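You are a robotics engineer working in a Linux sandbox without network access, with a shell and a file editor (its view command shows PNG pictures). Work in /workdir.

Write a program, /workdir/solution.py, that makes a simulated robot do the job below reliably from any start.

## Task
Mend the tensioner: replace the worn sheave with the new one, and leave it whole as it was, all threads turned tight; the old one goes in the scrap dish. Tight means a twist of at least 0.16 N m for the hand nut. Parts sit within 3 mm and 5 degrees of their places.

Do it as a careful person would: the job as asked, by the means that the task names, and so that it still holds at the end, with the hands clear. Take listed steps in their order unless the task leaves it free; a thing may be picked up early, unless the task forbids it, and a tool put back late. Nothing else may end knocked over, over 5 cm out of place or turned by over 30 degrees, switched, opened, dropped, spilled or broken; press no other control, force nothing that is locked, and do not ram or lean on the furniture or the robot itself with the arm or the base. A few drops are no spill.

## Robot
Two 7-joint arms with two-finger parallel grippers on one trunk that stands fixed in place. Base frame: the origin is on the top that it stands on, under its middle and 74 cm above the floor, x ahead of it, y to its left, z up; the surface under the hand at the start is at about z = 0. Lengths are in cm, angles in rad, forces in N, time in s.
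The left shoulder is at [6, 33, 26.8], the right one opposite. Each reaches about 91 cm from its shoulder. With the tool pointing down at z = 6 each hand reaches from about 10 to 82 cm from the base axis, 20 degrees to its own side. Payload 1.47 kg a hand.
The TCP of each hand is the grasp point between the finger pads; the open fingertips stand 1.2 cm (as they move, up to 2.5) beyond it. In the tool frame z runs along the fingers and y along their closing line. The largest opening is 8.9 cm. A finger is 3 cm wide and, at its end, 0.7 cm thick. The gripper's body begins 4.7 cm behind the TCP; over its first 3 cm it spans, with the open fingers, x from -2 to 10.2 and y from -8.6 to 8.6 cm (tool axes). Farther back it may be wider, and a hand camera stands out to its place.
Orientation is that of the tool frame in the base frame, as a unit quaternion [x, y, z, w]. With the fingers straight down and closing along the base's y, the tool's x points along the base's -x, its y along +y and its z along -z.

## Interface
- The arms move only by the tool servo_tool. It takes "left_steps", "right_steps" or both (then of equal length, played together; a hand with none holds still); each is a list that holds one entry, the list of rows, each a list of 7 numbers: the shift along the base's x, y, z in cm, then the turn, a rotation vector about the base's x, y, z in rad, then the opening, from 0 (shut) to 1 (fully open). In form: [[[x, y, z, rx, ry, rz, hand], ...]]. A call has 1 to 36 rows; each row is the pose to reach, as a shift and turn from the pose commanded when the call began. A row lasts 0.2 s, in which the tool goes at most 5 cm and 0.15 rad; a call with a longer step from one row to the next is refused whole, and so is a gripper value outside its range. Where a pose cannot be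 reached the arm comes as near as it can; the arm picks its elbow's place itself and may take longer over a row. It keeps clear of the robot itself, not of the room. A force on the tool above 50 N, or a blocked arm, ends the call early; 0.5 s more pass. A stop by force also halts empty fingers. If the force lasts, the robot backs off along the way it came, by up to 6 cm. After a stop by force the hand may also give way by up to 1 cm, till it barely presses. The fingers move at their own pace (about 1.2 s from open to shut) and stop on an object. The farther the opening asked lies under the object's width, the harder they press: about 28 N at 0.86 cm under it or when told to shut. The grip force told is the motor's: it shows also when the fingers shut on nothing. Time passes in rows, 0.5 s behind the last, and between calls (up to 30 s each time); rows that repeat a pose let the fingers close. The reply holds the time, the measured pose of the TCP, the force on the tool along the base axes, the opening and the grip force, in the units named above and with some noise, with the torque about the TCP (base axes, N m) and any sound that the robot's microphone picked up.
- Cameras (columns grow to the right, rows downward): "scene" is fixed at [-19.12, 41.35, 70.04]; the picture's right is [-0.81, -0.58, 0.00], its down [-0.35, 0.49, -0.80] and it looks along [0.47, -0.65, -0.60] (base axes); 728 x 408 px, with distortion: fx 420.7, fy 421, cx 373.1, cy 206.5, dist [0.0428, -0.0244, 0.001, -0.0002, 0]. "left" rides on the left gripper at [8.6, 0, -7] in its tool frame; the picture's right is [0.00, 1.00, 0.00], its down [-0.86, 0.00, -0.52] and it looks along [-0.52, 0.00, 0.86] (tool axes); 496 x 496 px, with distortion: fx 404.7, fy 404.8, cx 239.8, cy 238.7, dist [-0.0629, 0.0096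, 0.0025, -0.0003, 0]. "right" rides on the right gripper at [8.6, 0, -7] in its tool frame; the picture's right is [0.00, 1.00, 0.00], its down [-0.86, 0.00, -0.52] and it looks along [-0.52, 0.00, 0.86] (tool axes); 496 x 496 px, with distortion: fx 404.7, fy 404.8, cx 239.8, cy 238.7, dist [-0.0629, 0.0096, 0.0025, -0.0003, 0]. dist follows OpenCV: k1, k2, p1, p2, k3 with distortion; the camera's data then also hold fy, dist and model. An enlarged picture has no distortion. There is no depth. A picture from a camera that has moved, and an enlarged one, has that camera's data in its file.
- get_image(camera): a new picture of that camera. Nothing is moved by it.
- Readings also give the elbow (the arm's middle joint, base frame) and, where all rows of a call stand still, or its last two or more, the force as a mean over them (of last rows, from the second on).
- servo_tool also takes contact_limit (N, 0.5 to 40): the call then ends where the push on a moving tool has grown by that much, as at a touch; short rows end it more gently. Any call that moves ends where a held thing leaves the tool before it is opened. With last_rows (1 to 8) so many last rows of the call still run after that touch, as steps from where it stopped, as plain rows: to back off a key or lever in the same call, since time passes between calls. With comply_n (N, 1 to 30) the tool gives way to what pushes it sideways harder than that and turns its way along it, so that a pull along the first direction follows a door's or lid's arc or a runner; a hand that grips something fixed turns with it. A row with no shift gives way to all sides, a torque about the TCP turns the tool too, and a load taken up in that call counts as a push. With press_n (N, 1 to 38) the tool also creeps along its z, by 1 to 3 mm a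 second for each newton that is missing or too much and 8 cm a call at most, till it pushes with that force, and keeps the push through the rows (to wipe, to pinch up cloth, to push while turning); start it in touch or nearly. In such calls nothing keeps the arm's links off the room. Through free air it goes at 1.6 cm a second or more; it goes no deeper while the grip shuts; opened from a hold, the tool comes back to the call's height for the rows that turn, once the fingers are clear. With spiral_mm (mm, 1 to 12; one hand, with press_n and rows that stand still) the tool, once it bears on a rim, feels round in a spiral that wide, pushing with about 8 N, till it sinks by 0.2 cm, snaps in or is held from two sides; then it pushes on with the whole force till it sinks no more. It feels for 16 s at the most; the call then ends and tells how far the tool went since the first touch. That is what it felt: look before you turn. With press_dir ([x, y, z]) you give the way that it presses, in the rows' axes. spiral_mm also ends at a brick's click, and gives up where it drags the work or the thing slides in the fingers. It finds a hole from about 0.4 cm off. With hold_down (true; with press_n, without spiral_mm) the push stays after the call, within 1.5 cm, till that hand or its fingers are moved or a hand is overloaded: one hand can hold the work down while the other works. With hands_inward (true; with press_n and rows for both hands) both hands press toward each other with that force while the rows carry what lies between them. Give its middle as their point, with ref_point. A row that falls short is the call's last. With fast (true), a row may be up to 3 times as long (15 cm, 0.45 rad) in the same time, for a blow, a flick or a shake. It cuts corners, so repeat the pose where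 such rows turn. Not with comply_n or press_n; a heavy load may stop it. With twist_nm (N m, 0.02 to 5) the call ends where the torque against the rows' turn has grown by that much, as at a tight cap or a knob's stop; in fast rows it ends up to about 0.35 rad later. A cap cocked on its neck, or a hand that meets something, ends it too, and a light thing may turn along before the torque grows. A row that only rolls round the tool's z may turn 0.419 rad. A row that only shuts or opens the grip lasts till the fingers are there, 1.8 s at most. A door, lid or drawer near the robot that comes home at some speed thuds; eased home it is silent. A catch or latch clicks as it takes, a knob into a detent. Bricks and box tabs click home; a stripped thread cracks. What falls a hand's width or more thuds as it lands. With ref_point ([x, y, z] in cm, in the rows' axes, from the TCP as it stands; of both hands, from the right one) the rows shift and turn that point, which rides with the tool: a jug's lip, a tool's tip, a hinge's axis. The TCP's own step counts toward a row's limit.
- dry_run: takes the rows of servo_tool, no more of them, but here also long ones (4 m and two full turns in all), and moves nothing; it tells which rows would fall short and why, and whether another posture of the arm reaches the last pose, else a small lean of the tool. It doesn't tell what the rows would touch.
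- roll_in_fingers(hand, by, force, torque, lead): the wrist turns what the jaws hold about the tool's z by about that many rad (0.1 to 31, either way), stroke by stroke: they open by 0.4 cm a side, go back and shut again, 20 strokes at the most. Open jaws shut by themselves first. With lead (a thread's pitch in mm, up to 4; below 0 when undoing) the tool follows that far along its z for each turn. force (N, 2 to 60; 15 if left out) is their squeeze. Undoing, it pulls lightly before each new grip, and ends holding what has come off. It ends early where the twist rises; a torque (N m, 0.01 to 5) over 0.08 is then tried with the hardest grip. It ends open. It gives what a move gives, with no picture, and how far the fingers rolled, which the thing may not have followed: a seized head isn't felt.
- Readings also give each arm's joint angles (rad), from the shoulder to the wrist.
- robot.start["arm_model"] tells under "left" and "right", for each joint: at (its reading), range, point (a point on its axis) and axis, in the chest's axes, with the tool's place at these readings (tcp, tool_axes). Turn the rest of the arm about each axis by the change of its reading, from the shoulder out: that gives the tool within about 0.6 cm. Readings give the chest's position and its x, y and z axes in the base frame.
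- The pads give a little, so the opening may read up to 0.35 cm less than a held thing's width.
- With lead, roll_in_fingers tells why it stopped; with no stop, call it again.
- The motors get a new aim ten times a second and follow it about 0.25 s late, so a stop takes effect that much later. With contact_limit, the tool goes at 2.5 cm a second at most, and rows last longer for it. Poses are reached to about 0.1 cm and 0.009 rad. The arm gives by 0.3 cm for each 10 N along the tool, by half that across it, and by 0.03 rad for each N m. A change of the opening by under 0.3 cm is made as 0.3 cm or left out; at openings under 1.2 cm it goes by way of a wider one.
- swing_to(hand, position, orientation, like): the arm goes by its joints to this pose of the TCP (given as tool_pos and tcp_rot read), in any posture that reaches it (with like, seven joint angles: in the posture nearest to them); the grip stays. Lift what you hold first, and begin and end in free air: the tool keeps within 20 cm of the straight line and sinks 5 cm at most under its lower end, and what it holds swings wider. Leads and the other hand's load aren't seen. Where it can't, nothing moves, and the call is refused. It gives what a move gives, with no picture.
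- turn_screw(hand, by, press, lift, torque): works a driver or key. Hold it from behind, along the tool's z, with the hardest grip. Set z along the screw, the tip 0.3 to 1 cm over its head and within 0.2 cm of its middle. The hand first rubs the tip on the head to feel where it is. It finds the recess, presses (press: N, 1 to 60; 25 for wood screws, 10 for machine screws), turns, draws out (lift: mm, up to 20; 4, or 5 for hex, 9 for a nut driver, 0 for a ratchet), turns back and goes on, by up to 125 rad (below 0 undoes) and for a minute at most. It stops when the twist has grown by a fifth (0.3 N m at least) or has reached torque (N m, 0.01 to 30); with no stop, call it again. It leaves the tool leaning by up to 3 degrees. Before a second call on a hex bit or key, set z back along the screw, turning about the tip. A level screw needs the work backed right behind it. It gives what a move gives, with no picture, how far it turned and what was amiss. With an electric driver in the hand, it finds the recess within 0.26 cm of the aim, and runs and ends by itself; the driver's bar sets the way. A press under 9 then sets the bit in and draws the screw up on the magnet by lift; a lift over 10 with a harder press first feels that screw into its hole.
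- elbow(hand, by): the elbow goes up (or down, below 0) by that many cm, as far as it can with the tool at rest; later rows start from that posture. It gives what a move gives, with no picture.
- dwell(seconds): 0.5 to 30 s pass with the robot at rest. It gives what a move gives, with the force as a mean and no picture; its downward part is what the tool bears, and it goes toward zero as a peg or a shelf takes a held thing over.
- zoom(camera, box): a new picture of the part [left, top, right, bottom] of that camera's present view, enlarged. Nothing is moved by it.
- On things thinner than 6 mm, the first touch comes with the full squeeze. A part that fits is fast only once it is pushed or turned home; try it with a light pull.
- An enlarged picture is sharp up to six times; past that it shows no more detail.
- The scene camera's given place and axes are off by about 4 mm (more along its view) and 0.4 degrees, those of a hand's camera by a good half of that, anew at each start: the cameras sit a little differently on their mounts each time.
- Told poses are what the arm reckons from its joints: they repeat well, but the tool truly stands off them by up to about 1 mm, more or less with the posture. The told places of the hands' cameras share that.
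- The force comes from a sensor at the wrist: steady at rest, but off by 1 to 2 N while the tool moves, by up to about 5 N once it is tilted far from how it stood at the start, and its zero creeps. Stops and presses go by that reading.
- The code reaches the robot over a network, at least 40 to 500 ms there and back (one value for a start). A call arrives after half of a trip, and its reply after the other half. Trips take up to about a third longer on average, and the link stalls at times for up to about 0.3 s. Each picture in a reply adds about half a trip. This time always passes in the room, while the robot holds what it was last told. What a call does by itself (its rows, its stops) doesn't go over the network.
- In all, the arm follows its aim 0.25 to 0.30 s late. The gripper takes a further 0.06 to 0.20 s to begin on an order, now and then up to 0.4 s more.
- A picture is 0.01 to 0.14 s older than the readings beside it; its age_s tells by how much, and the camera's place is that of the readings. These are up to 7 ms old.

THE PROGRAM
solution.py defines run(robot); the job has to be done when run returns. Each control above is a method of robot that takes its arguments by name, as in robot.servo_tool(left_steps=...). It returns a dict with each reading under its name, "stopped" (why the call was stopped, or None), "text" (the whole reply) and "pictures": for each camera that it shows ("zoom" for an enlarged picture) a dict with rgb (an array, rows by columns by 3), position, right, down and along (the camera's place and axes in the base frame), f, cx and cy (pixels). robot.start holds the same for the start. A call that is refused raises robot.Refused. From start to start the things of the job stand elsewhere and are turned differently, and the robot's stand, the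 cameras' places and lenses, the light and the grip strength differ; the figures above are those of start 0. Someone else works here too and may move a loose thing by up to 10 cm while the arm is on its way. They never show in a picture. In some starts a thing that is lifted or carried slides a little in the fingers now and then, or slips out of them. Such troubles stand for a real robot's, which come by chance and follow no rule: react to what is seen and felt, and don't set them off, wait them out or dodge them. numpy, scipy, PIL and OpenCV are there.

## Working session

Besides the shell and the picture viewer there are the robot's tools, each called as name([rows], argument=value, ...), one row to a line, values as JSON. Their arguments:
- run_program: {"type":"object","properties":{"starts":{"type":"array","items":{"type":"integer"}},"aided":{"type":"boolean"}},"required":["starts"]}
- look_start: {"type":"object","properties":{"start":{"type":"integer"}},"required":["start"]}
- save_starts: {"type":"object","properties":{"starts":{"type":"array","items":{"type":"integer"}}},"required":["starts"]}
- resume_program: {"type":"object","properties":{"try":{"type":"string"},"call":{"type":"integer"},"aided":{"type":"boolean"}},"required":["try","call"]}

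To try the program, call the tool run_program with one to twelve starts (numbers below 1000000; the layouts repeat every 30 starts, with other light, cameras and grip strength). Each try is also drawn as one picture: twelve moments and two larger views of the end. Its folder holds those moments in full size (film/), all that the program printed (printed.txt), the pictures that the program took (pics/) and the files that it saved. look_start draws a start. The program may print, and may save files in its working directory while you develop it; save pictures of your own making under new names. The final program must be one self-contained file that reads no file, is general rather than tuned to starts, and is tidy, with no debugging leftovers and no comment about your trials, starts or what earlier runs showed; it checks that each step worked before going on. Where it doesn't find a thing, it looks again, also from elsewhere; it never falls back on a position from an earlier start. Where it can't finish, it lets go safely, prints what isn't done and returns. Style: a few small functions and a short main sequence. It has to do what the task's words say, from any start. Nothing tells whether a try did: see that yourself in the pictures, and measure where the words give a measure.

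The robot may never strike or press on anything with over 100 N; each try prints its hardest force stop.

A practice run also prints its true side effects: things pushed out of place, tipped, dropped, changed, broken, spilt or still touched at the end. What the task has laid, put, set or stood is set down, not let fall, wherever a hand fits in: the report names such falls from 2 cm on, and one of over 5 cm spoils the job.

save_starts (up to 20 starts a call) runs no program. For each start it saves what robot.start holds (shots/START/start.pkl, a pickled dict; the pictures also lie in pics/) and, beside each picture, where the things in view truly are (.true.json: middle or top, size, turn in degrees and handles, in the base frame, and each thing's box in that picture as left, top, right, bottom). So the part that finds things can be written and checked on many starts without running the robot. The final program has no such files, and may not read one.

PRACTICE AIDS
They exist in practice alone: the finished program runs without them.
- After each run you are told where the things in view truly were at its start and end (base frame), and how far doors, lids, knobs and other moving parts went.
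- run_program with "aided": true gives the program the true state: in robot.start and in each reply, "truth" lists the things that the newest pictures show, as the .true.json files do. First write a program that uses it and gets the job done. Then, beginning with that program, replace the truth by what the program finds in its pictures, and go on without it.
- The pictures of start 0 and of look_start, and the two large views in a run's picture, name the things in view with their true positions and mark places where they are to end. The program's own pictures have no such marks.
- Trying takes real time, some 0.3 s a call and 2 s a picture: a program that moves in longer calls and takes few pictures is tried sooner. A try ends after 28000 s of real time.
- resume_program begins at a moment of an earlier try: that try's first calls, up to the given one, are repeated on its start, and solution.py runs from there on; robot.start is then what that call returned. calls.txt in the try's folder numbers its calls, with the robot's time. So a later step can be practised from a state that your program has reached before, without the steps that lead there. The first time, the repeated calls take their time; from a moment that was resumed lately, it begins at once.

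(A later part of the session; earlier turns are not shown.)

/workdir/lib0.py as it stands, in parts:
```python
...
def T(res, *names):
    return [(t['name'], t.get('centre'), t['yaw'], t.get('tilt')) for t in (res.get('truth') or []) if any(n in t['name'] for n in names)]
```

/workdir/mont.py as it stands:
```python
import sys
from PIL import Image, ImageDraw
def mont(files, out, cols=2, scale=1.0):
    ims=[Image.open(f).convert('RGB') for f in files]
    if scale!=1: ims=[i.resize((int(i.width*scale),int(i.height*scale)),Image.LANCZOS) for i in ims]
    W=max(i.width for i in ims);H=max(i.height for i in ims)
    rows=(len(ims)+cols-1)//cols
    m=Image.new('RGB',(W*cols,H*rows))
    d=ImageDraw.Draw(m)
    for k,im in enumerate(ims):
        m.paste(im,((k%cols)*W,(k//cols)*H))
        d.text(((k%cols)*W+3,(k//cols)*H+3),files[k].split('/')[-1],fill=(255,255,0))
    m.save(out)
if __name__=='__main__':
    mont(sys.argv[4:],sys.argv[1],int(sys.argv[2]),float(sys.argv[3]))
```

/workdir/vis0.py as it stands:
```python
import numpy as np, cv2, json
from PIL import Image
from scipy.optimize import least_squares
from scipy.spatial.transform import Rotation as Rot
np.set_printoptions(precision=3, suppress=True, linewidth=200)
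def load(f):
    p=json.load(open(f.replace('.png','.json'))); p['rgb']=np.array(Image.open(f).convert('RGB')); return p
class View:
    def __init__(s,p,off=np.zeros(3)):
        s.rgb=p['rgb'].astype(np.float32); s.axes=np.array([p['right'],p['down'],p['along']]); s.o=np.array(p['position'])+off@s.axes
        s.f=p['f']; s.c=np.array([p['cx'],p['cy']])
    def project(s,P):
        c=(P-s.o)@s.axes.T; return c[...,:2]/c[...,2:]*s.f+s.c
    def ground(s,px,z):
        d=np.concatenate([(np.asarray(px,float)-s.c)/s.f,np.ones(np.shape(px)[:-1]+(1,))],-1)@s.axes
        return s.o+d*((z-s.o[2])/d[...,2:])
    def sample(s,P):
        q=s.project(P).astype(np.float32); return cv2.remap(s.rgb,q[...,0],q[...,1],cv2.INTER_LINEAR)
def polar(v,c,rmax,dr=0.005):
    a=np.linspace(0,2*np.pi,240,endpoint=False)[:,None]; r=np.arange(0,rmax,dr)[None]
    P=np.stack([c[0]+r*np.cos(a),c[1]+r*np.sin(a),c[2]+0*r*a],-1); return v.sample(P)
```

View /workdir/tmp/m.png

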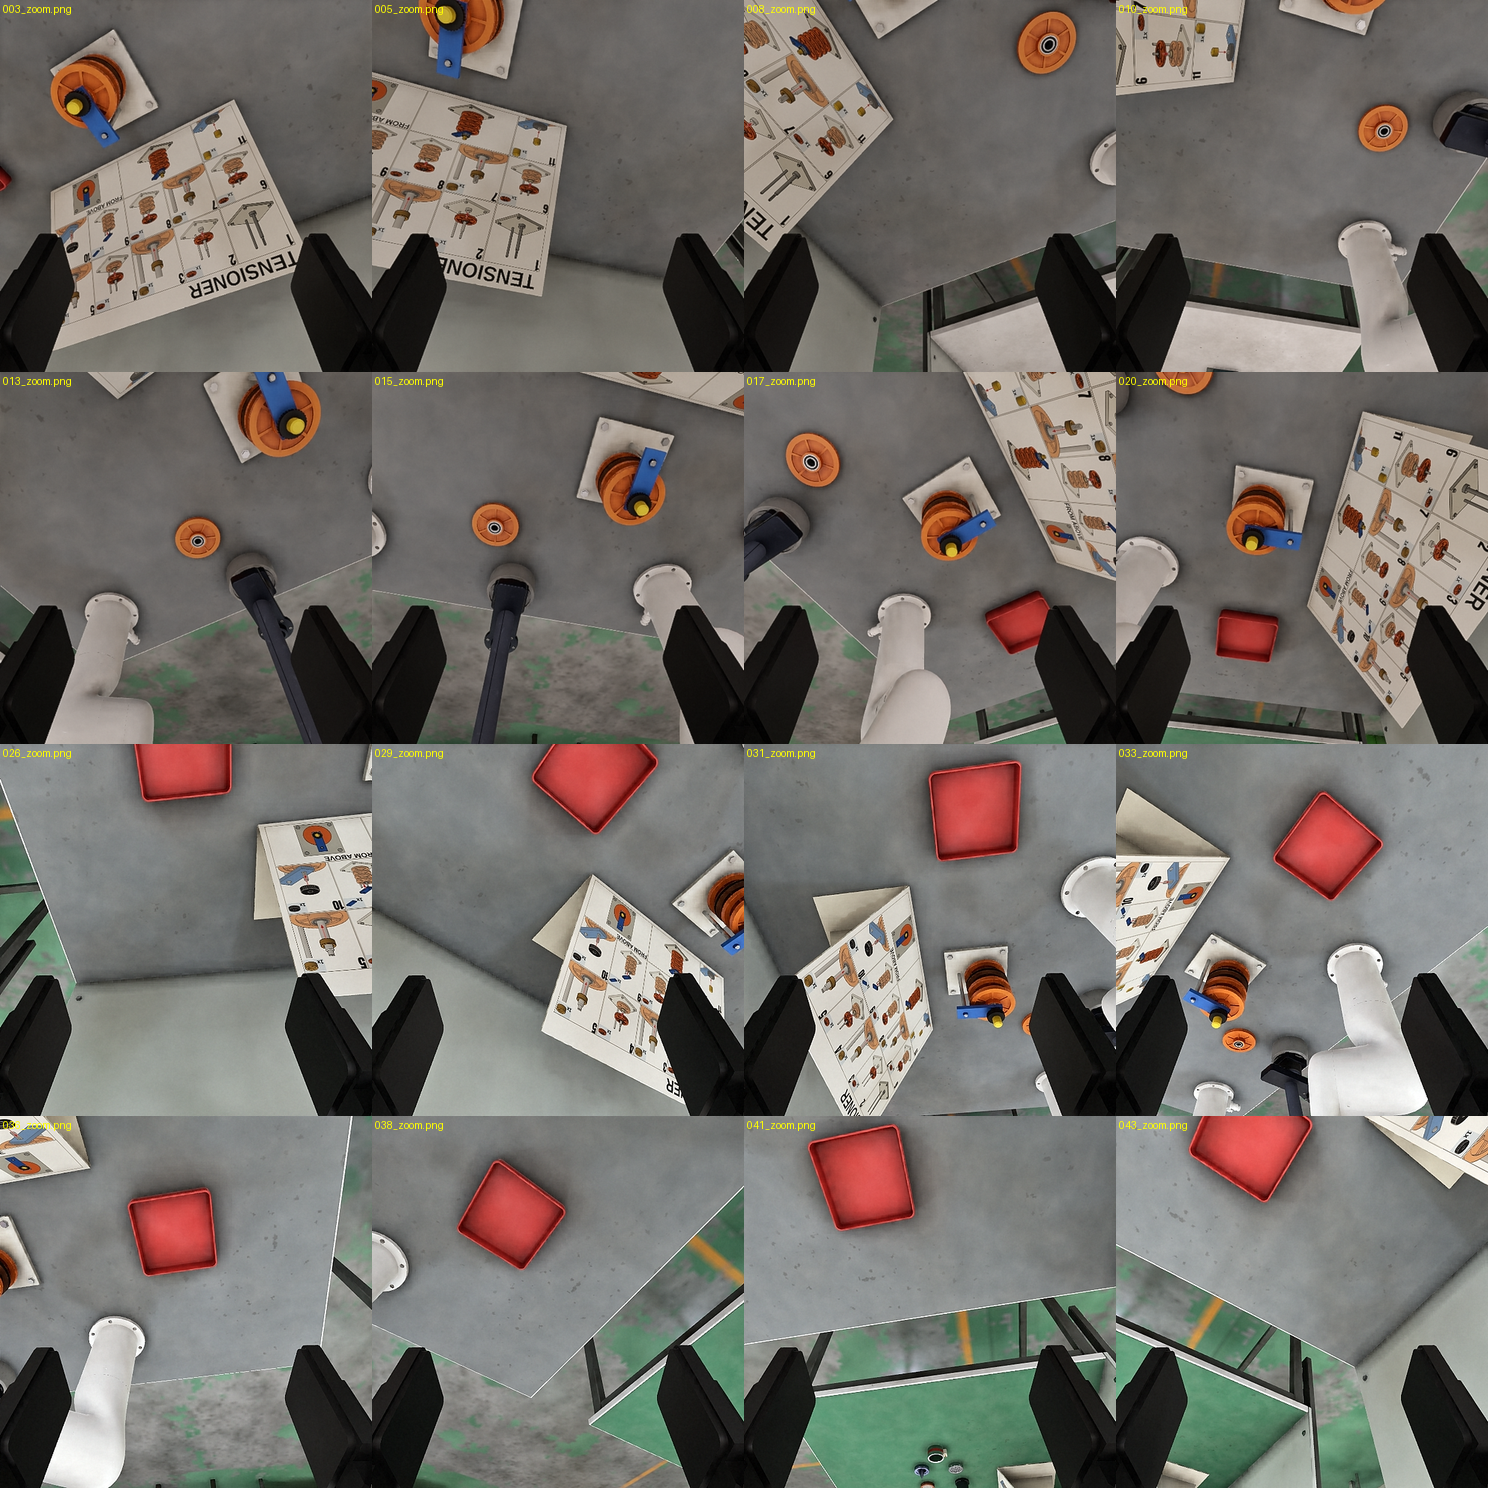

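View /workdir/tmp/m2.png

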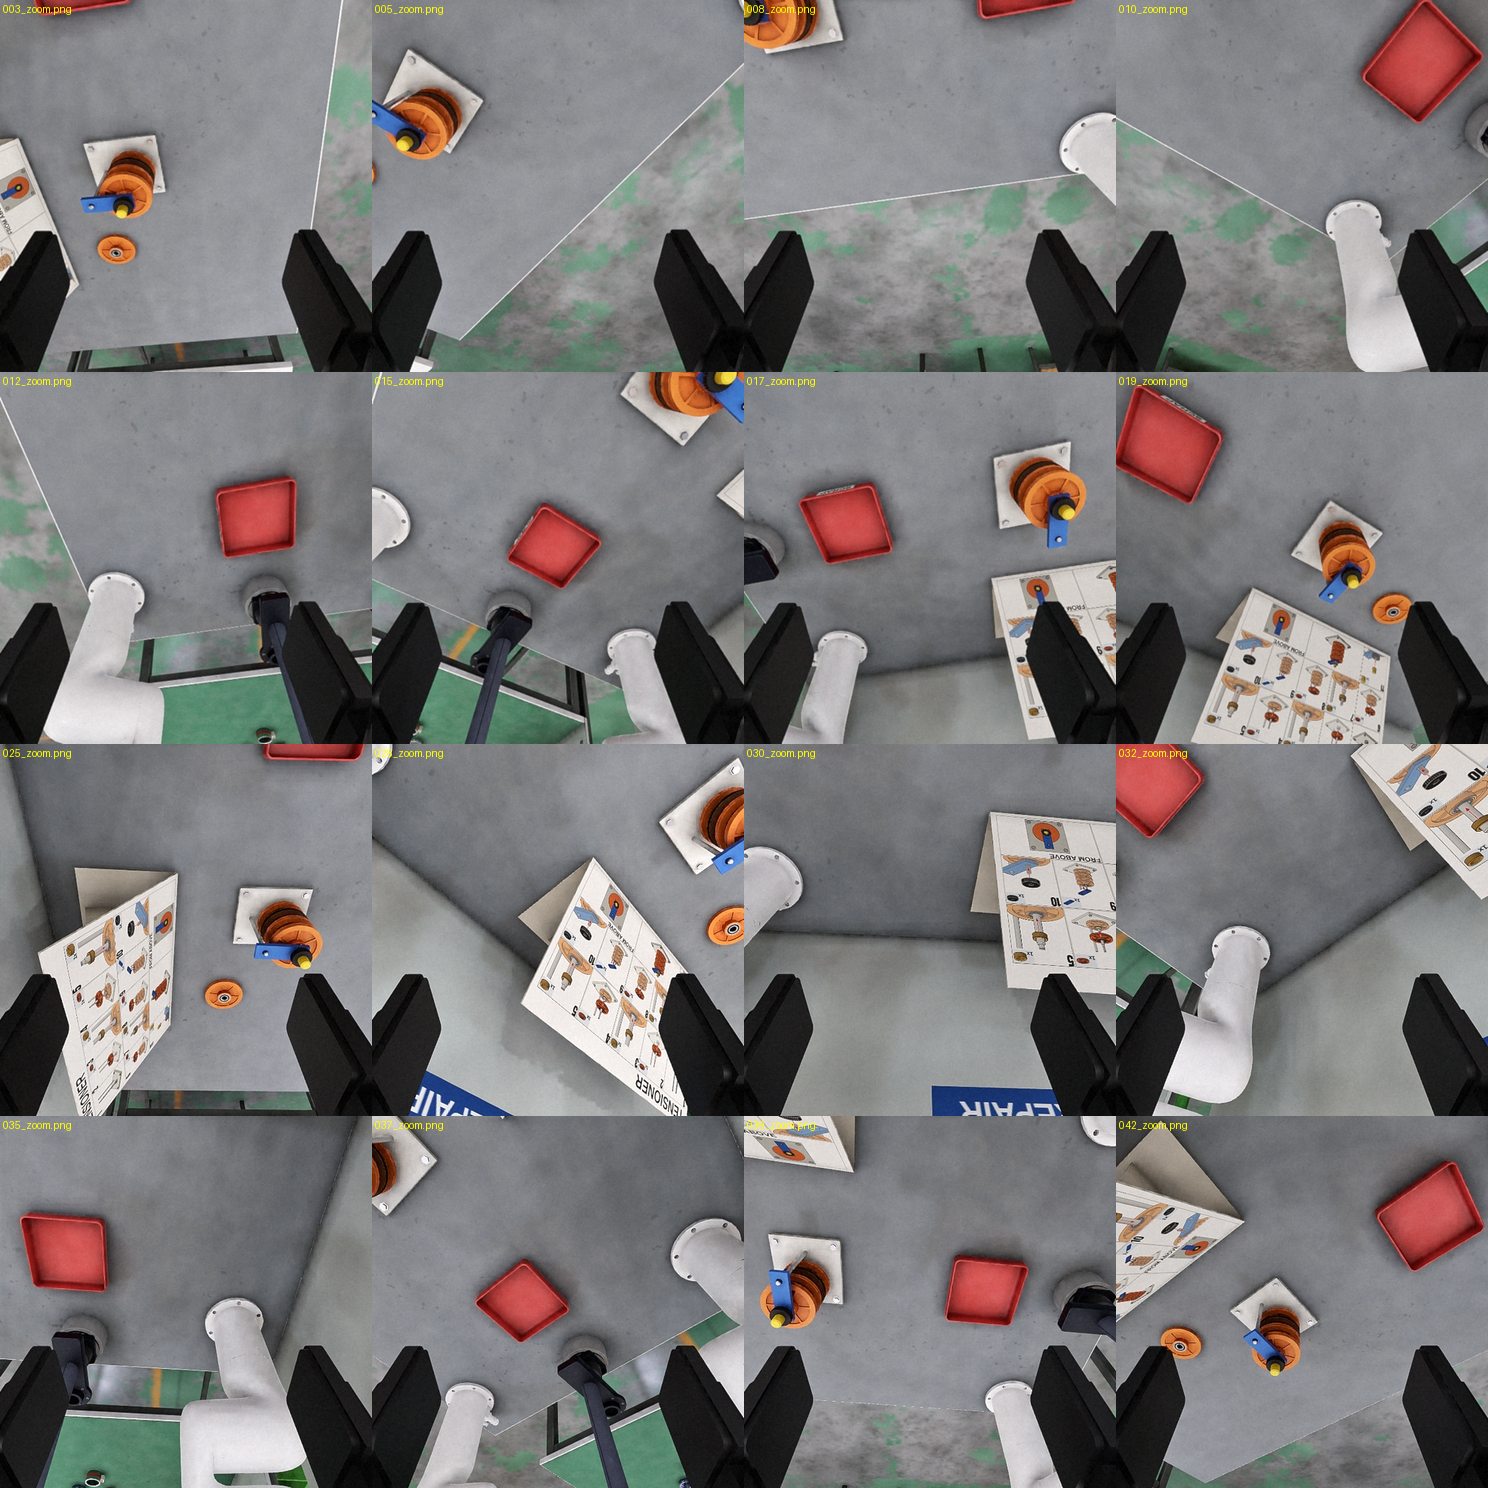

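```bash
cd /workdir && ls runs/010_start17/pics/*zoom.png | wc -l && ls runs/010_start17/pics/*zoom.png | xargs -n1 basename | tr '\n' ' '; python3 mont.py tmp/m.png 6 0.5 runs/010_start17/pics/*zoom.png; ls runs/00[45789]*/pics/*zoom.png runs/011*/pics/*zoom.png | tr '\n' ' '
```

```text
25
082_zoom.png 091_zoom.png 097_zoom.png 098_zoom.png 103_zoom.png 108_zoom.png 113_zoom.png 118_zoom.png 119_zoom.png 126_zoom.png 131_zoom.png 136_zoom.png 141_zoom.png 142_zoom.png 150_zoom.png 155_zoom.png 159_zoom.png 165_zoom.png 166_zoom.png 174_zoom.png 180_zoom.png 184_zoom.png 189_zoom.png 190_zoom.png 200_zoom.png runs/004_start0/pics/065_zoom.png runs/004_start0/pics/067_zoom.png runs/004_start0/pics/071_zoom.png runs/005_start0/pics/050_zoom.png runs/005_start0/pics/068_zoom.png runs/007_start17/pics/007_zoom.png runs/007_start17/pics/022_zoom.png runs/007_start17/pics/028_zoom.png runs/007_start17/pics/031_zoom.png runs/007_start17/pics/034_zoom.png runs/008_start17/pics/035_zoom.png runs/008_start17/pics/039_zoom.png runs/008_start17/pics/043_zoom.png runs/009_start17/pics/045_zoom.png runs/009_start17/pics/048_zoom.png runs/009_start17/pics/077_zoom.png runs/009_start17/pics/079_zoom.png runs/009_start17/pics/080_zoom.png runs/011_start17/pics/201_zoom.png runs/011_start17/pics/202_zoom.png runs/011_start17/pics/204_zoom.png runs/011_start17/pics/206_zoom.png runs/011_start17/pics/209_zoom.png runs/011_start17/pics/212_zoom.png runs/011_start17/pics/215_zoom.png runs/011_start17/pics/217_zoom.png runs/011_start17/pics/220_zoom.png runs/011_start17/pics/222_zoom.png runs/011_start17/pics/226_zoom.png runs/011_start17/pics/228_zoom.png runs/011_start17/pics/231_zoom.png runs/011_start17/pics/233_zoom.png 
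```

View /workdir/tmp/m.png

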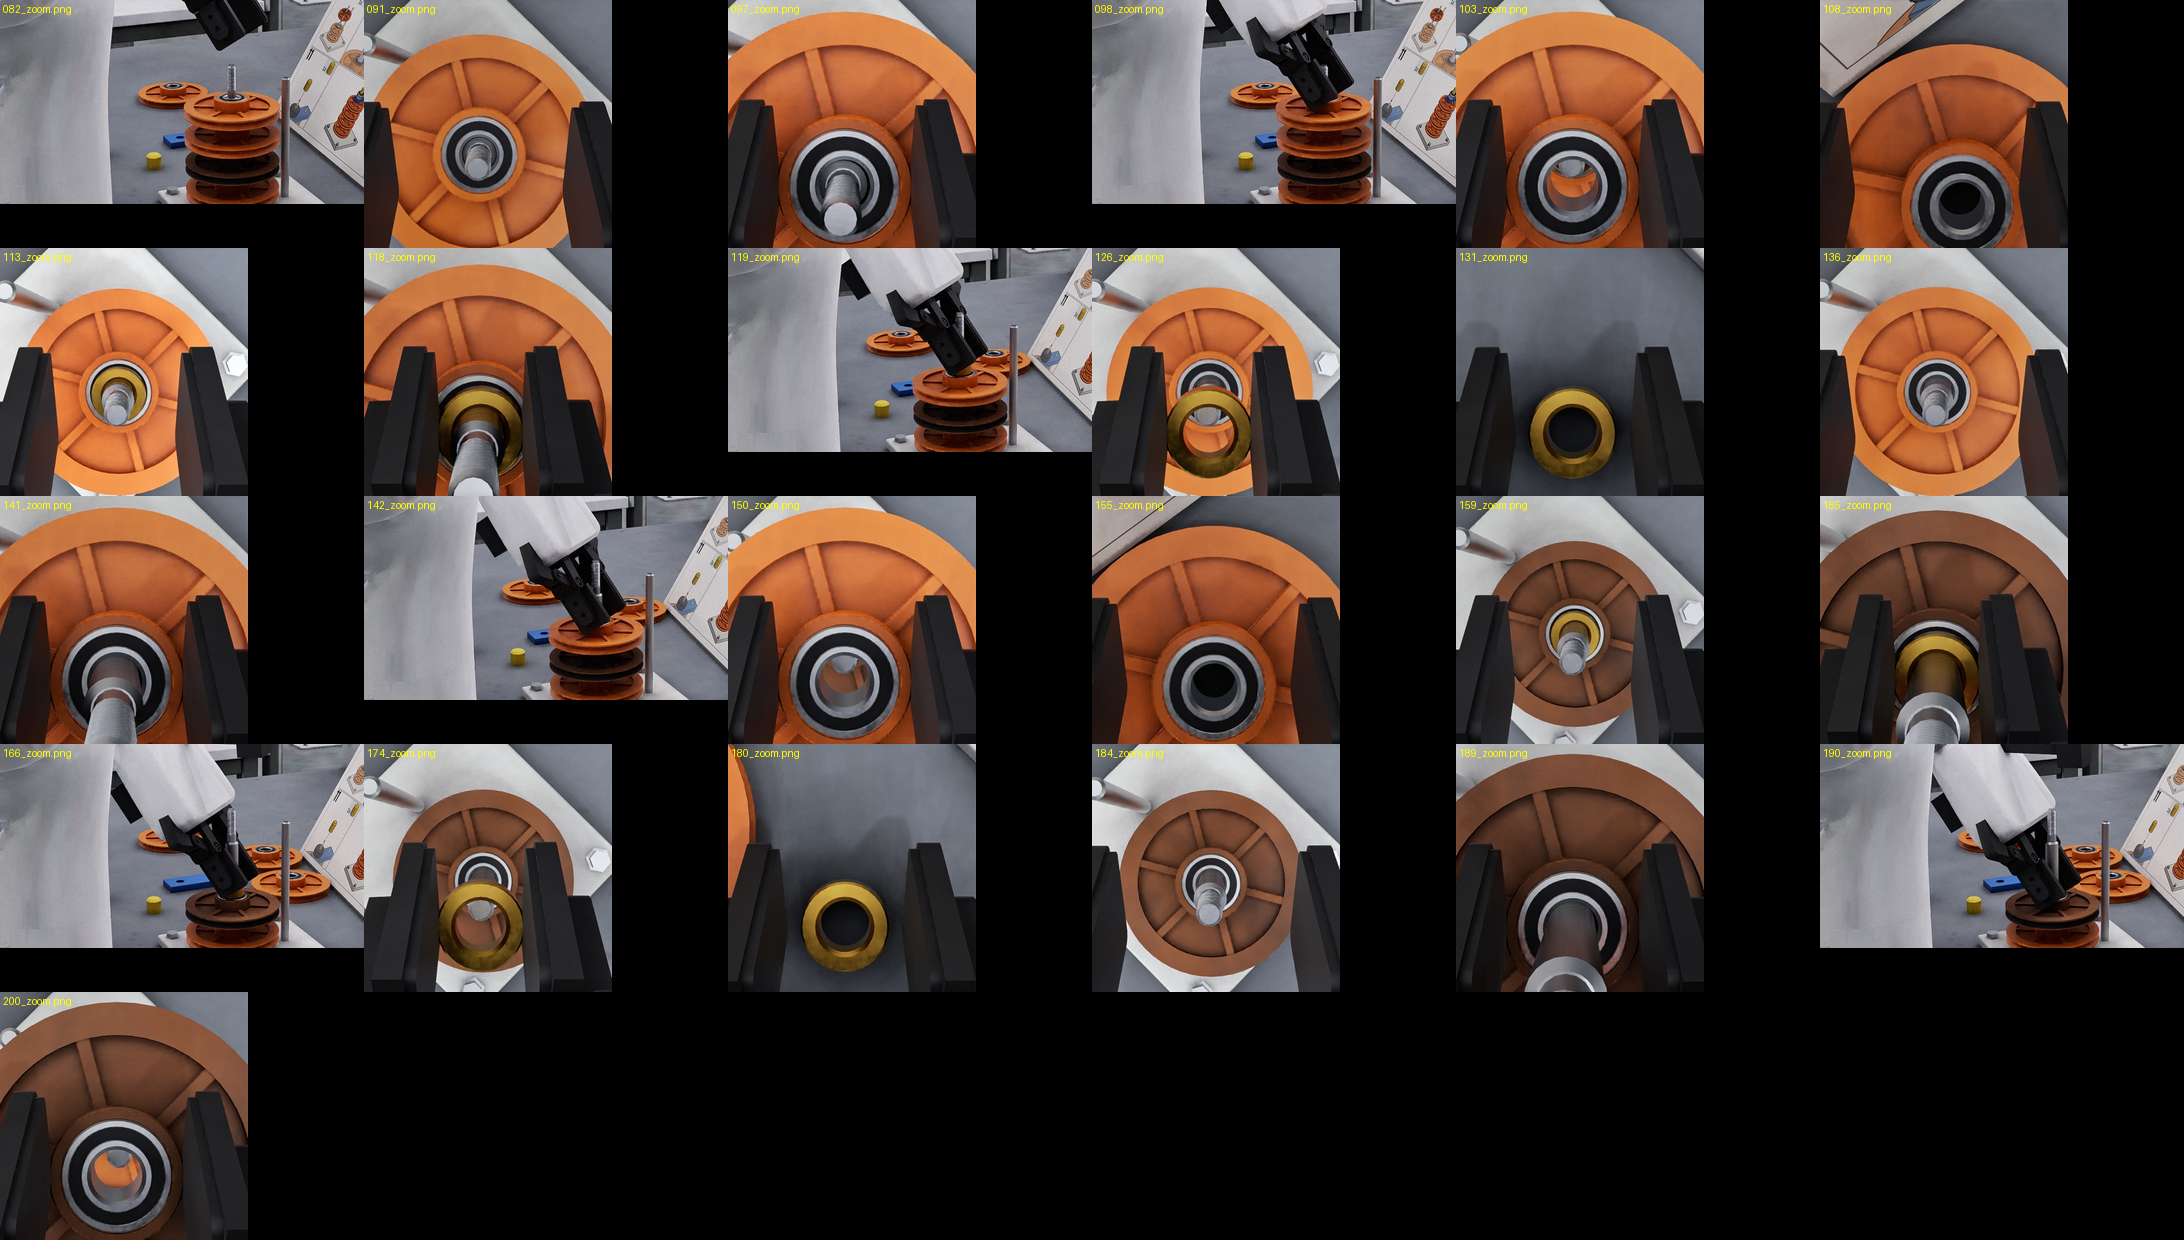

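```bash
cd /workdir && cat > off.py <<'EOF'
import glob, json, numpy as np
from vis0 import load
def truth(n):
    out={}
    for f in glob.glob(f'shots/{n%30}/pics/*.true.json'):
        for t in json.load(open(f))['things']:
            k=t['name']
            if k=='line sheave': k+=str(round(t['centre'][2]))
            out[k]=t
    return out
def pano(n):
    fs=sorted(glob.glob(f'runs/012_start{n}/pics/*zoom.png'))
    return [load(f) for f in fs]
STARTS=[0,1,3,4,5,6,7,9,12,13,14,22,25]
STARTS=[s for s in STARTS if glob.glob(f'runs/012_start{s}')]
EOF
cat > t2.py <<'EOF'
from off import *; from vis0 import *
import colorsys
for n in STARTS:
    ps=pano(n); T=truth(n)
    for side in (0,1):
        vs=[View(p) for p in ps[8*side:8*side+8]]
        ref=np.median(np.concatenate([v.rgb[:200].reshape(-1,3) for v in vs]),0)
        s=f'{n:2d} {side} ref {ref}'
        def col(P):
            cs=[]
            for v in vs:
                q=v.project(np.array(P,float))
                if 5<q[0]<490 and 5<q[1]<300 and (np.array(P)-v.o)@v.axes[2]>0: cs.append(v.rgb[int(q[1]+.5),int(q[0]+.5)])
            if not cs: return '      -       '
            c=np.median(cs,0)/ref; h,sa,va=colorsys.rgb_to_hsv(*c); return f'{h*360:4.0f} {sa:.2f} {va:.2f}'
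        g=lambda k,d:(np.array(T[k]['centre'])+d) if k in T else np.array([500,0,0])
        print(s,'| new',col(g('new sheave',[4,0,0])),'| dish',col(g('scrap dish',[0,0,-1.1])),'| cap',col(g('thread cap',[0,0,.8])),'| link',col(g('guard link',[0,0,.5])))
EOF
python3 t2.py
```

```text
 0 0 ref [104.  99.  95.] | new   27 0.68 1.86 | dish       -        | cap   53 0.72 1.98 | link  218 0.72 1.46
 0 1 ref [128. 125. 123.] | new       -        | dish    1 0.60 1.73 | cap       -        | link       -       
 1 0 ref [121. 120. 123.] | new   28 0.72 1.84 | dish       -        | cap   53 0.71 1.90 | link  216 0.68 1.47
 1 1 ref [124. 121. 130.] | new       -        | dish    1 0.60 1.59 | cap       -        | link  215 0.67 1.51
 3 0 ref [122. 117. 124.] | new   25 0.76 1.80 | dish    2 0.66 1.65 | cap   53 0.68 1.99 | link  217 0.70 1.46
 3 1 ref [104. 106. 114.] | new       -        | dish    2 0.66 1.63 | cap   51 0.69 1.89 | link  218 0.61 1.36
 5 0 ref [125. 130. 139.] | new   28 0.65 1.57 | dish    1 0.69 1.45 | cap       -        | link  221 0.39 1.17
 5 1 ref [108. 109. 116.] | new   28 0.68 1.92 | dish    2 0.65 1.69 | cap   53 0.65 2.01 | link  216 0.65 1.50
 6 0 ref [120. 128. 139.] | new   26 0.73 1.67 | dish       -        | cap   51 0.70 2.01 | link  218 0.69 1.47
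 6 1 ref [110. 112. 118.] | new       -        | dish    2 0.64 1.75 | cap   52 0.71 2.09 | link  217 0.69 1.54
 7 0 ref [127. 137. 142.] | new       -        | dish       -        | cap   52 0.63 1.98 | link  217 0.68 1.45
 7 1 ref [126. 118. 118.] | new       -        | dish    1 0.63 1.48 | cap       -        | link       -       
 9 0 ref [138. 138. 142.] | new       -        | dish    2 0.64 1.49 | cap   50 0.65 1.76 | link  216 0.66 1.35
 9 1 ref [121. 120. 123.] | new   29 0.67 2.07 | dish    2 0.61 1.73 | cap   52 0.64 2.05 | link  216 0.61 1.61
12 0 ref [118. 118. 125.] | new   24 0.75 2.00 | dish       -        | cap   50 0.76 2.09 | link  218 0.74 1.41
12 1 ref [105. 103. 110.] | new   25 0.77 1.96 | dish    2 0.63 1.74 | cap   53 0.70 2.03 | link  217 0.73 1.49
13 0 ref [113. 111. 114.] | new   27 0.75 1.82 | dish       -        | cap   52 0.74 1.95 | link  218 0.72 1.46
13 1 ref [118. 115. 118.] | new   26 0.75 1.93 | dish       -        | cap   54 0.68 1.89 | link  217 0.68 1.47
14 0 ref [151. 144. 150.] | new   33 0.67 1.59 | dish       -        | cap   56 0.63 1.64 | link  213 0.61 1.31
14 1 ref [133. 123. 128.] | new       -        | dish       -        | cap   59 0.58 1.62 | link  214 0.60 1.33
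22 0 ref [145. 147. 154.] | new   31 0.58 1.48 | dish    1 0.62 1.42 | cap   53 0.63 1.57 | link  213 0.61 1.29
22 1 ref [157. 161. 171.] | new       -        | dish    0 0.56 1.45 | cap   57 0.56 1.62 | link  212 0.57 1.39
25 0 ref [132. 126. 120.] | new   28 0.67 1.67 | dish    2 0.70 1.48 | cap       -        | link       -       
25 1 ref [116. 111. 112.] | new   26 0.73 1.72 | dish    2 0.67 1.64 | cap   55 0.67 1.96 | link  216 0.65 1.57
```

```bash
cd /workdir && cat > t3.py <<'EOF'
from off import *; from vis0 import *
from scipy import ndimage as ndi
import sys
def bare(rgb, ref):
    l=np.log(cv2.GaussianBlur(rgb/ref,(0,0),1.5)+0.02).astype(np.float32)
    g=l.mean(2)
    slope=np.hypot(*np.gradient(g))
    m=(np.ptp(l,axis=2)<0.16)&(g>-0.7)&(g<0.3)&(slope<0.02)
    m=ndi.binary_opening(m,iterations=4)
    lab,n=ndi.label(m)
    top=np.bincount(lab[:120].ravel(),minlength=n+1); top[0]=0
    m=(top>1500)[lab]
    return ndi.binary_closing(np.pad(m,4,'edge'),iterations=3)[4:-4,4:-4]
out=[]
for n in map(int,sys.argv[1:]):
    ps=pano(n)
    for side in (0,1):
        vs=[View(p) for p in ps[8*side:8*side+8]]
        ref=np.median(np.concatenate([v.rgb[:200].reshape(-1,3) for v in vs]),0)
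        row=[]
        for v in vs:
            m=bare(v.rgb,ref); im=v.rgb.copy(); im[m]=im[m]*[.6,1.3,1.3]
            row.append(cv2.resize(im,(230,230),interpolation=cv2.INTER_AREA))
        out.append(np.hstack(row))
Image.fromarray(np.vstack(out).clip(0,255).astype(np.uint8)).save('tmp/m.png')
EOF
python3 t3.py 0 3 9 22
```

```text
(no output)
```

View /workdir/tmp/m.png

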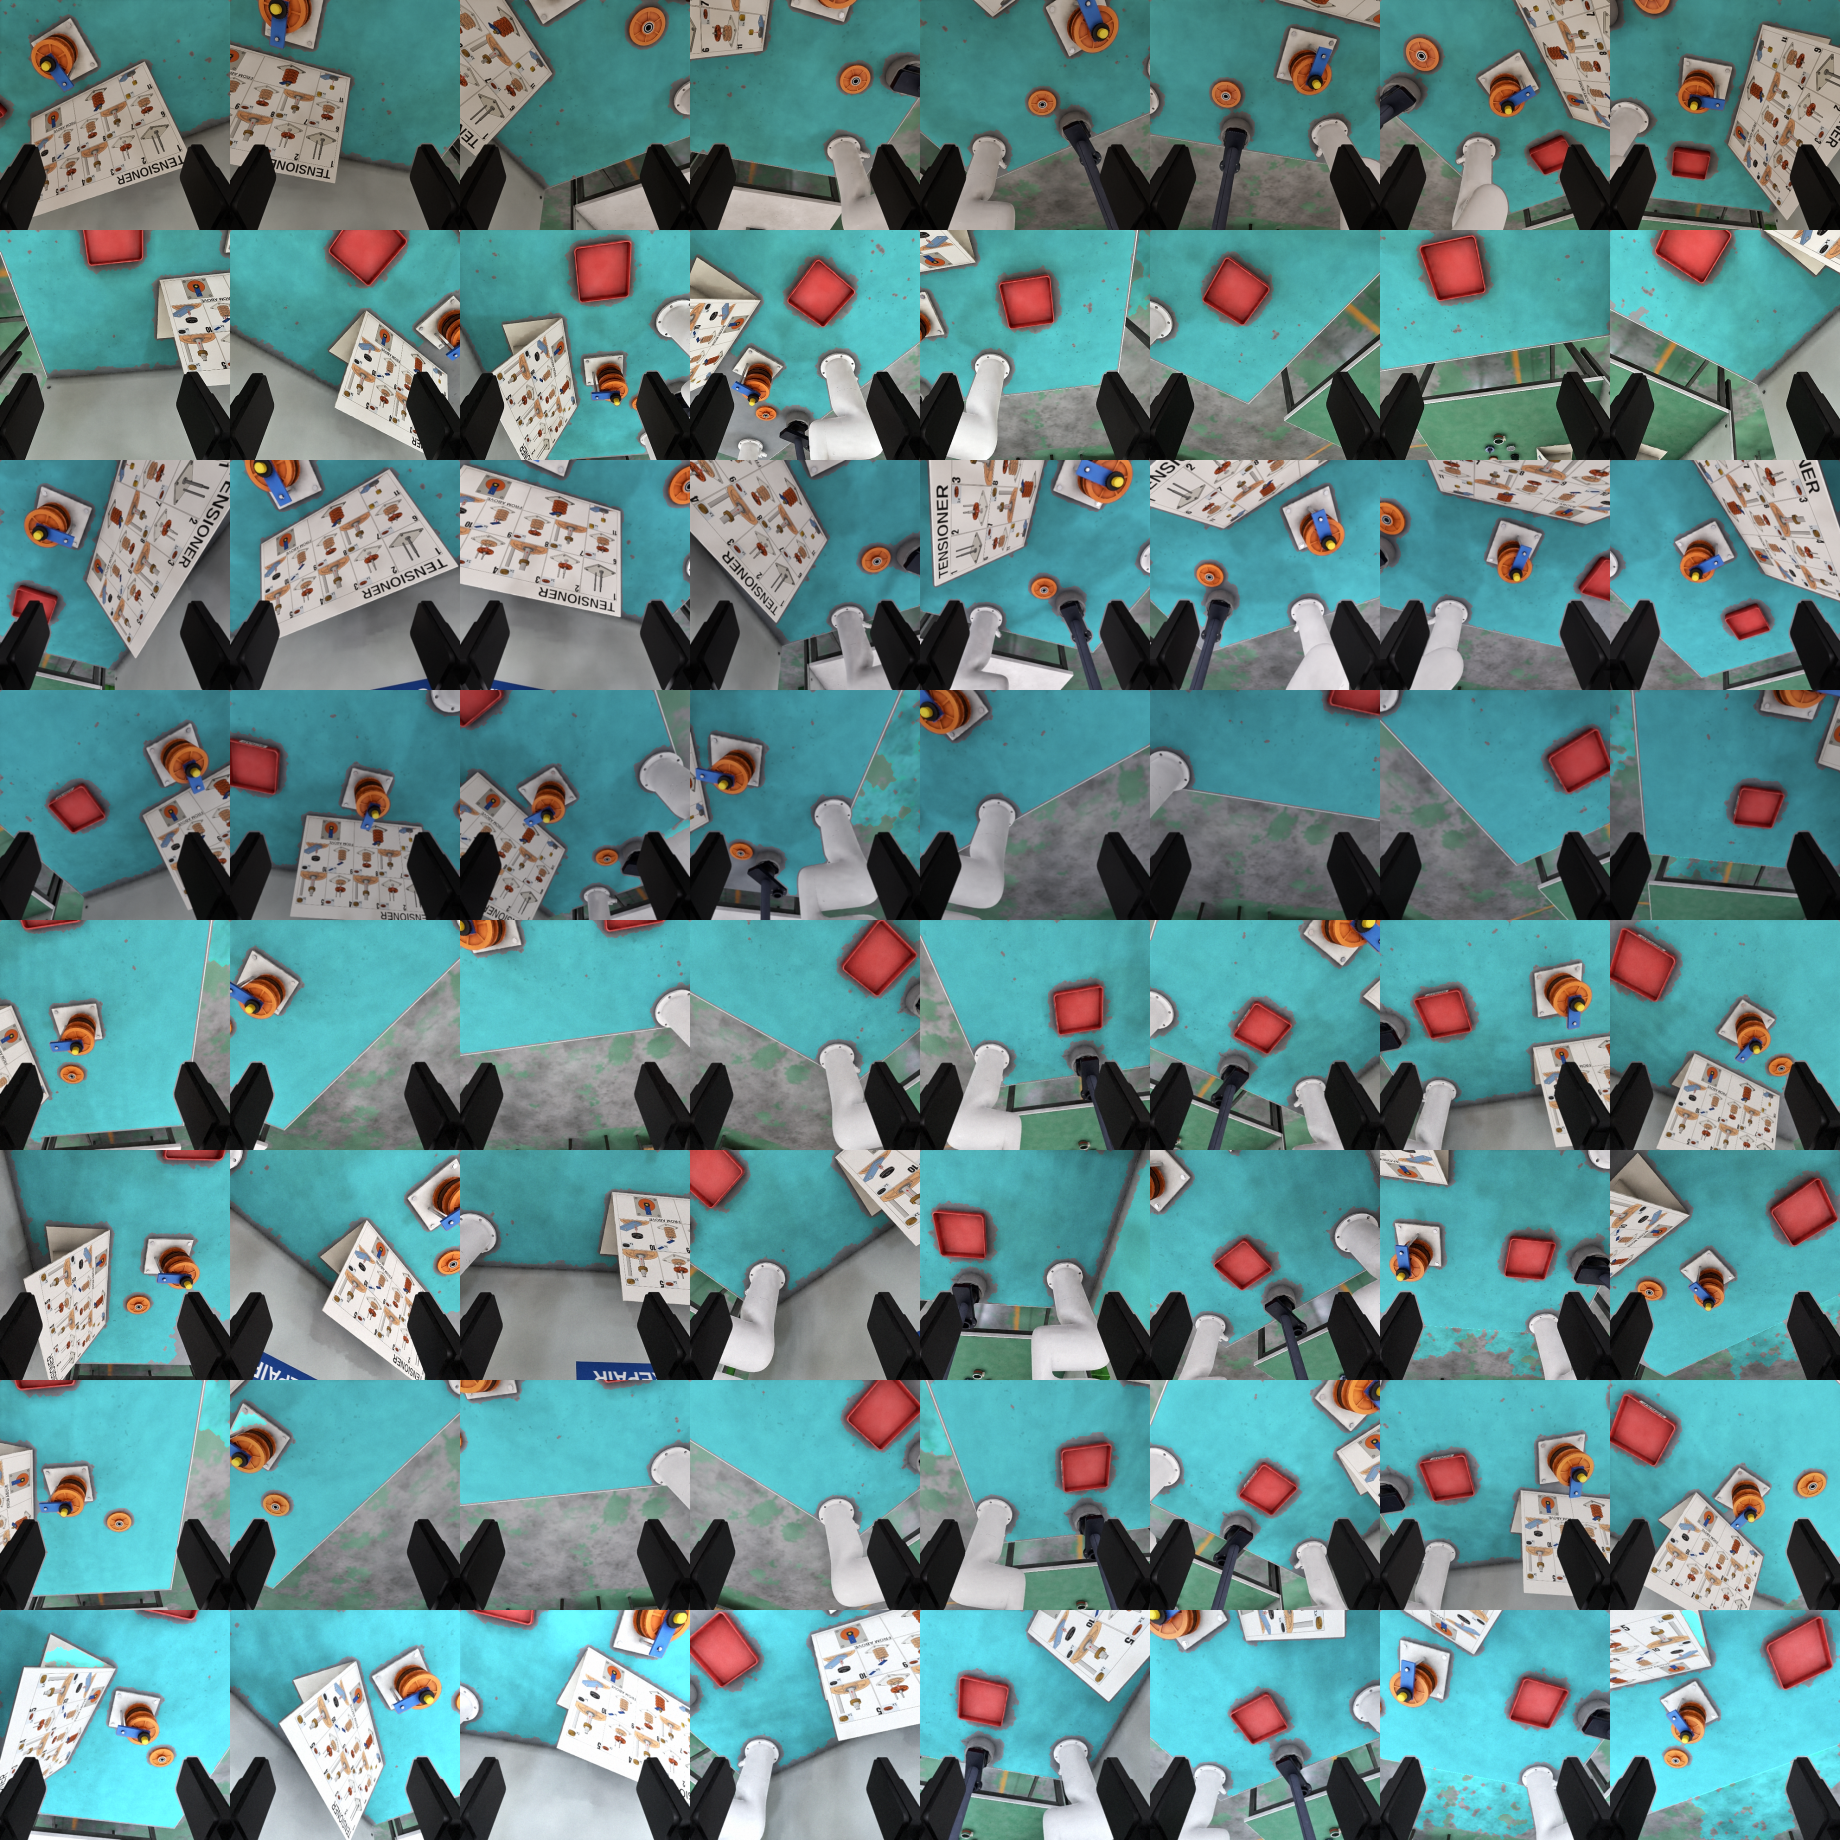

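```bash
cd /workdir && cat > t4.py <<'EOF'
from off import *; from vis0 import *
from scipy import ndimage as ndi
import sys,time
def bare(rgb):
    l=np.log(cv2.GaussianBlur(rgb,(0,0),1.5)+0.02).astype(np.float32)
    g=l.mean(2)
    slope=np.hypot(*np.gradient(g))
    m=(np.ptp(l,axis=2)<0.16)&(g>-0.7)&(g<0.3)&(slope<0.02)
    lab,n=ndi.label(ndi.binary_opening(m,iterations=4))
    size=np.bincount(lab.ravel(),minlength=2); size[0]=0
    return lab==size.argmax()
COL={'orange':(15,42,.45,.9),'red':(-12,10,.4,.7),'yellow':(44,68,.4,1.1),'blue':(200,232,.4,.7)}
def tint(rgb,name):
    h,s,v=np.moveaxis(cv2.cvtColor(rgb,cv2.COLOR_RGB2HSV),2,0); lo,hi,sat,val=COL[name]
    return ((h-lo)%360<hi-lo)&(s>sat)&(v>val)
CELL=.5
G=np.stack(np.meshgrid(np.arange(-15,110,CELL),np.arange(-90,90,CELL),indexing='ij'),-1)
def lay(v,mask,z):
    c=(np.dstack([G,np.full(G.shape[:2],z)])-v.o)@v.axes.T
    q=np.where(c[...,2:]>1,c[...,:2]/c[...,2:]*v.f+v.c,-9).astype(np.float32)
    return cv2.remap(mask.astype(np.float32),q[...,0],q[...,1],cv2.INTER_LINEAR)
def share(vs,fn,z):
    return sum(lay(v,fn(v.rgb),z) for v in vs)/(.5+sum(lay(v,v.rgb.max(2)>.3,z) for v in vs))
def ring(m,a,b):
    n=int(b/CELL); r=np.hypot(*np.mgrid[-n:n+1,-n:n+1])*CELL; k=((r>=a)&(r<=b)).astype(np.float32)
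    return cv2.filter2D(m.astype(np.float32),-1,k/k.sum(),borderType=cv2.BORDER_CONSTANT)
def peak(s):
    i=np.unravel_index(s.argmax(),s.shape); p=G[i]; s2=np.where(np.linalg.norm(G-p,axis=2)>8,s,0).max()
    return p,float(s[i]),float(s2)
out=[]
for n in STARTS:
    ps=pano(n); T=truth(n); vs=[View(p) for p in ps]; t0=time.time()
    for side in (0,1):
        ref=np.median(np.concatenate([v.rgb[:200].reshape(-1,3) for v in vs[8*side:8*side+8]]),0)
        for v in vs[8*side:8*side+8]: v.rgb=(v.rgb/ref).astype(np.float32)
    tb=share(vs,bare,0)
    o=share(vs,lambda r:tint(r,'orange'),.9)
    new=ring(o,1.7,4.2)*ring(tb,5.5,7.5)
    ten=ring(share(vs,lambda r:tint(r,'yellow'),15.5),0,.6)*ring(share(vs,lambda r:tint(r,'orange'),11.2),2.5,4.2)
    dish=ring(share(vs,lambda r:tint(r,'red'),1.5),0,7.5)
    s=f'{n:2d}'
    for m,k in ((ten,'thread cap'),(new,'new sheave'),(dish,'scrap dish')):
        p,a,b=peak(m); s+=f' | {k} err {p-T[k]["centre"][:2] if k in T else p} {a:.2f} {b:.2f}'
    p=peak(ten)[0]; bl=share(vs,lambda r:tint(r,'blue'),12.6)*(np.linalg.norm(G-p,axis=2)<8); d=((G-p)*bl[...,None]).sum((0,1))
    print(s, 'post',round(np.degrees(np.arctan2(d[1],d[0]))), round(time.time()-t0,1))
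    im=np.dstack([tb,(tb>.25)*.6,(tb>.25)*.6])*255; im[...,0]+=255*dish; im[...,1]+=255*new; im[...,2]+=600*ten
    out.append(im[::-1,::-1])
Image.fromarray(np.vstack([np.hstack(out[i:i+4]) for i in (0,4,8)]).clip(0,255).astype(np.uint8)).save('tmp/m.png')
EOF
python3 t4.py
```

```text
 0 | thread cap err [0. 0.] 0.60 0.01 | new sheave err [ 0.1 -0.4] 0.56 0.16 | scrap dish err [0. 0.] 0.93 0.42 post -2 2.3
 1 | thread cap err [0. 0.] 0.64 0.01 | new sheave err [0.2 0.1] 0.63 0.17 | scrap dish err [-0.5  0. ] 0.94 0.43 post 1 2.2
 3 | thread cap err [0.  0.1] 0.65 0.00 | new sheave err [ 0.9 -0.2] 0.49 0.16 | scrap dish err [ 0.6 -0.4] 0.91 0.41 post 43 2.2
 5 | thread cap err [0. 0.] 0.57 0.00 | new sheave err [0.2 0. ] 0.58 0.11 | scrap dish err [0. 0.] 0.93 0.43 post -92 2.2
 6 | thread cap err [ 0.  -0.5] 0.53 0.01 | new sheave err [-0.2 -0.3] 0.66 0.19 | scrap dish err [ 0.  -0.5] 0.93 0.43 post 5 2.2
 7 | thread cap err [0. 0.] 0.55 0.00 | new sheave err [29.   2.5] 0.64 0.15 | scrap dish err [0. 0.] 0.92 0.42 post 3 2.2
 9 | thread cap err [0. 0.] 0.53 0.00 | new sheave err [-0.3 -0.1] 0.57 0.14 | scrap dish err [-0.5  0. ] 0.94 0.43 post -93 2.2
12 | thread cap err [0. 0.] 0.53 0.01 | new sheave err [ 0.  -0.1] 0.61 0.14 | scrap dish err [0. 0.] 0.88 0.41 post 0 2.1
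13 | thread cap err [0. 0.] 0.66 0.00 | new sheave err [ 0.  -0.1] 0.65 0.20 | scrap dish err [ 29. -45.] 0.93 0.43 post 0 2.2
14 | thread cap err [ 0.5 -0.5] 0.53 0.00 | new sheave err [ 0.3 -0.2] 0.64 0.17 | scrap dish err [ 24. -41.] 0.92 0.43 post 3 2.2
22 | thread cap err [0. 0.] 0.57 0.00 | new sheave err [0. 0.] 0.68 0.15 | scrap dish err [0. 0.] 0.94 0.43 post -90 2.1
25 | thread cap err [0. 0.] 0.55 0.00 | new sheave err [-0.3  0.4] 0.65 0.11 | scrap dish err [0. 0.] 0.92 0.44 post -91 2.1
```

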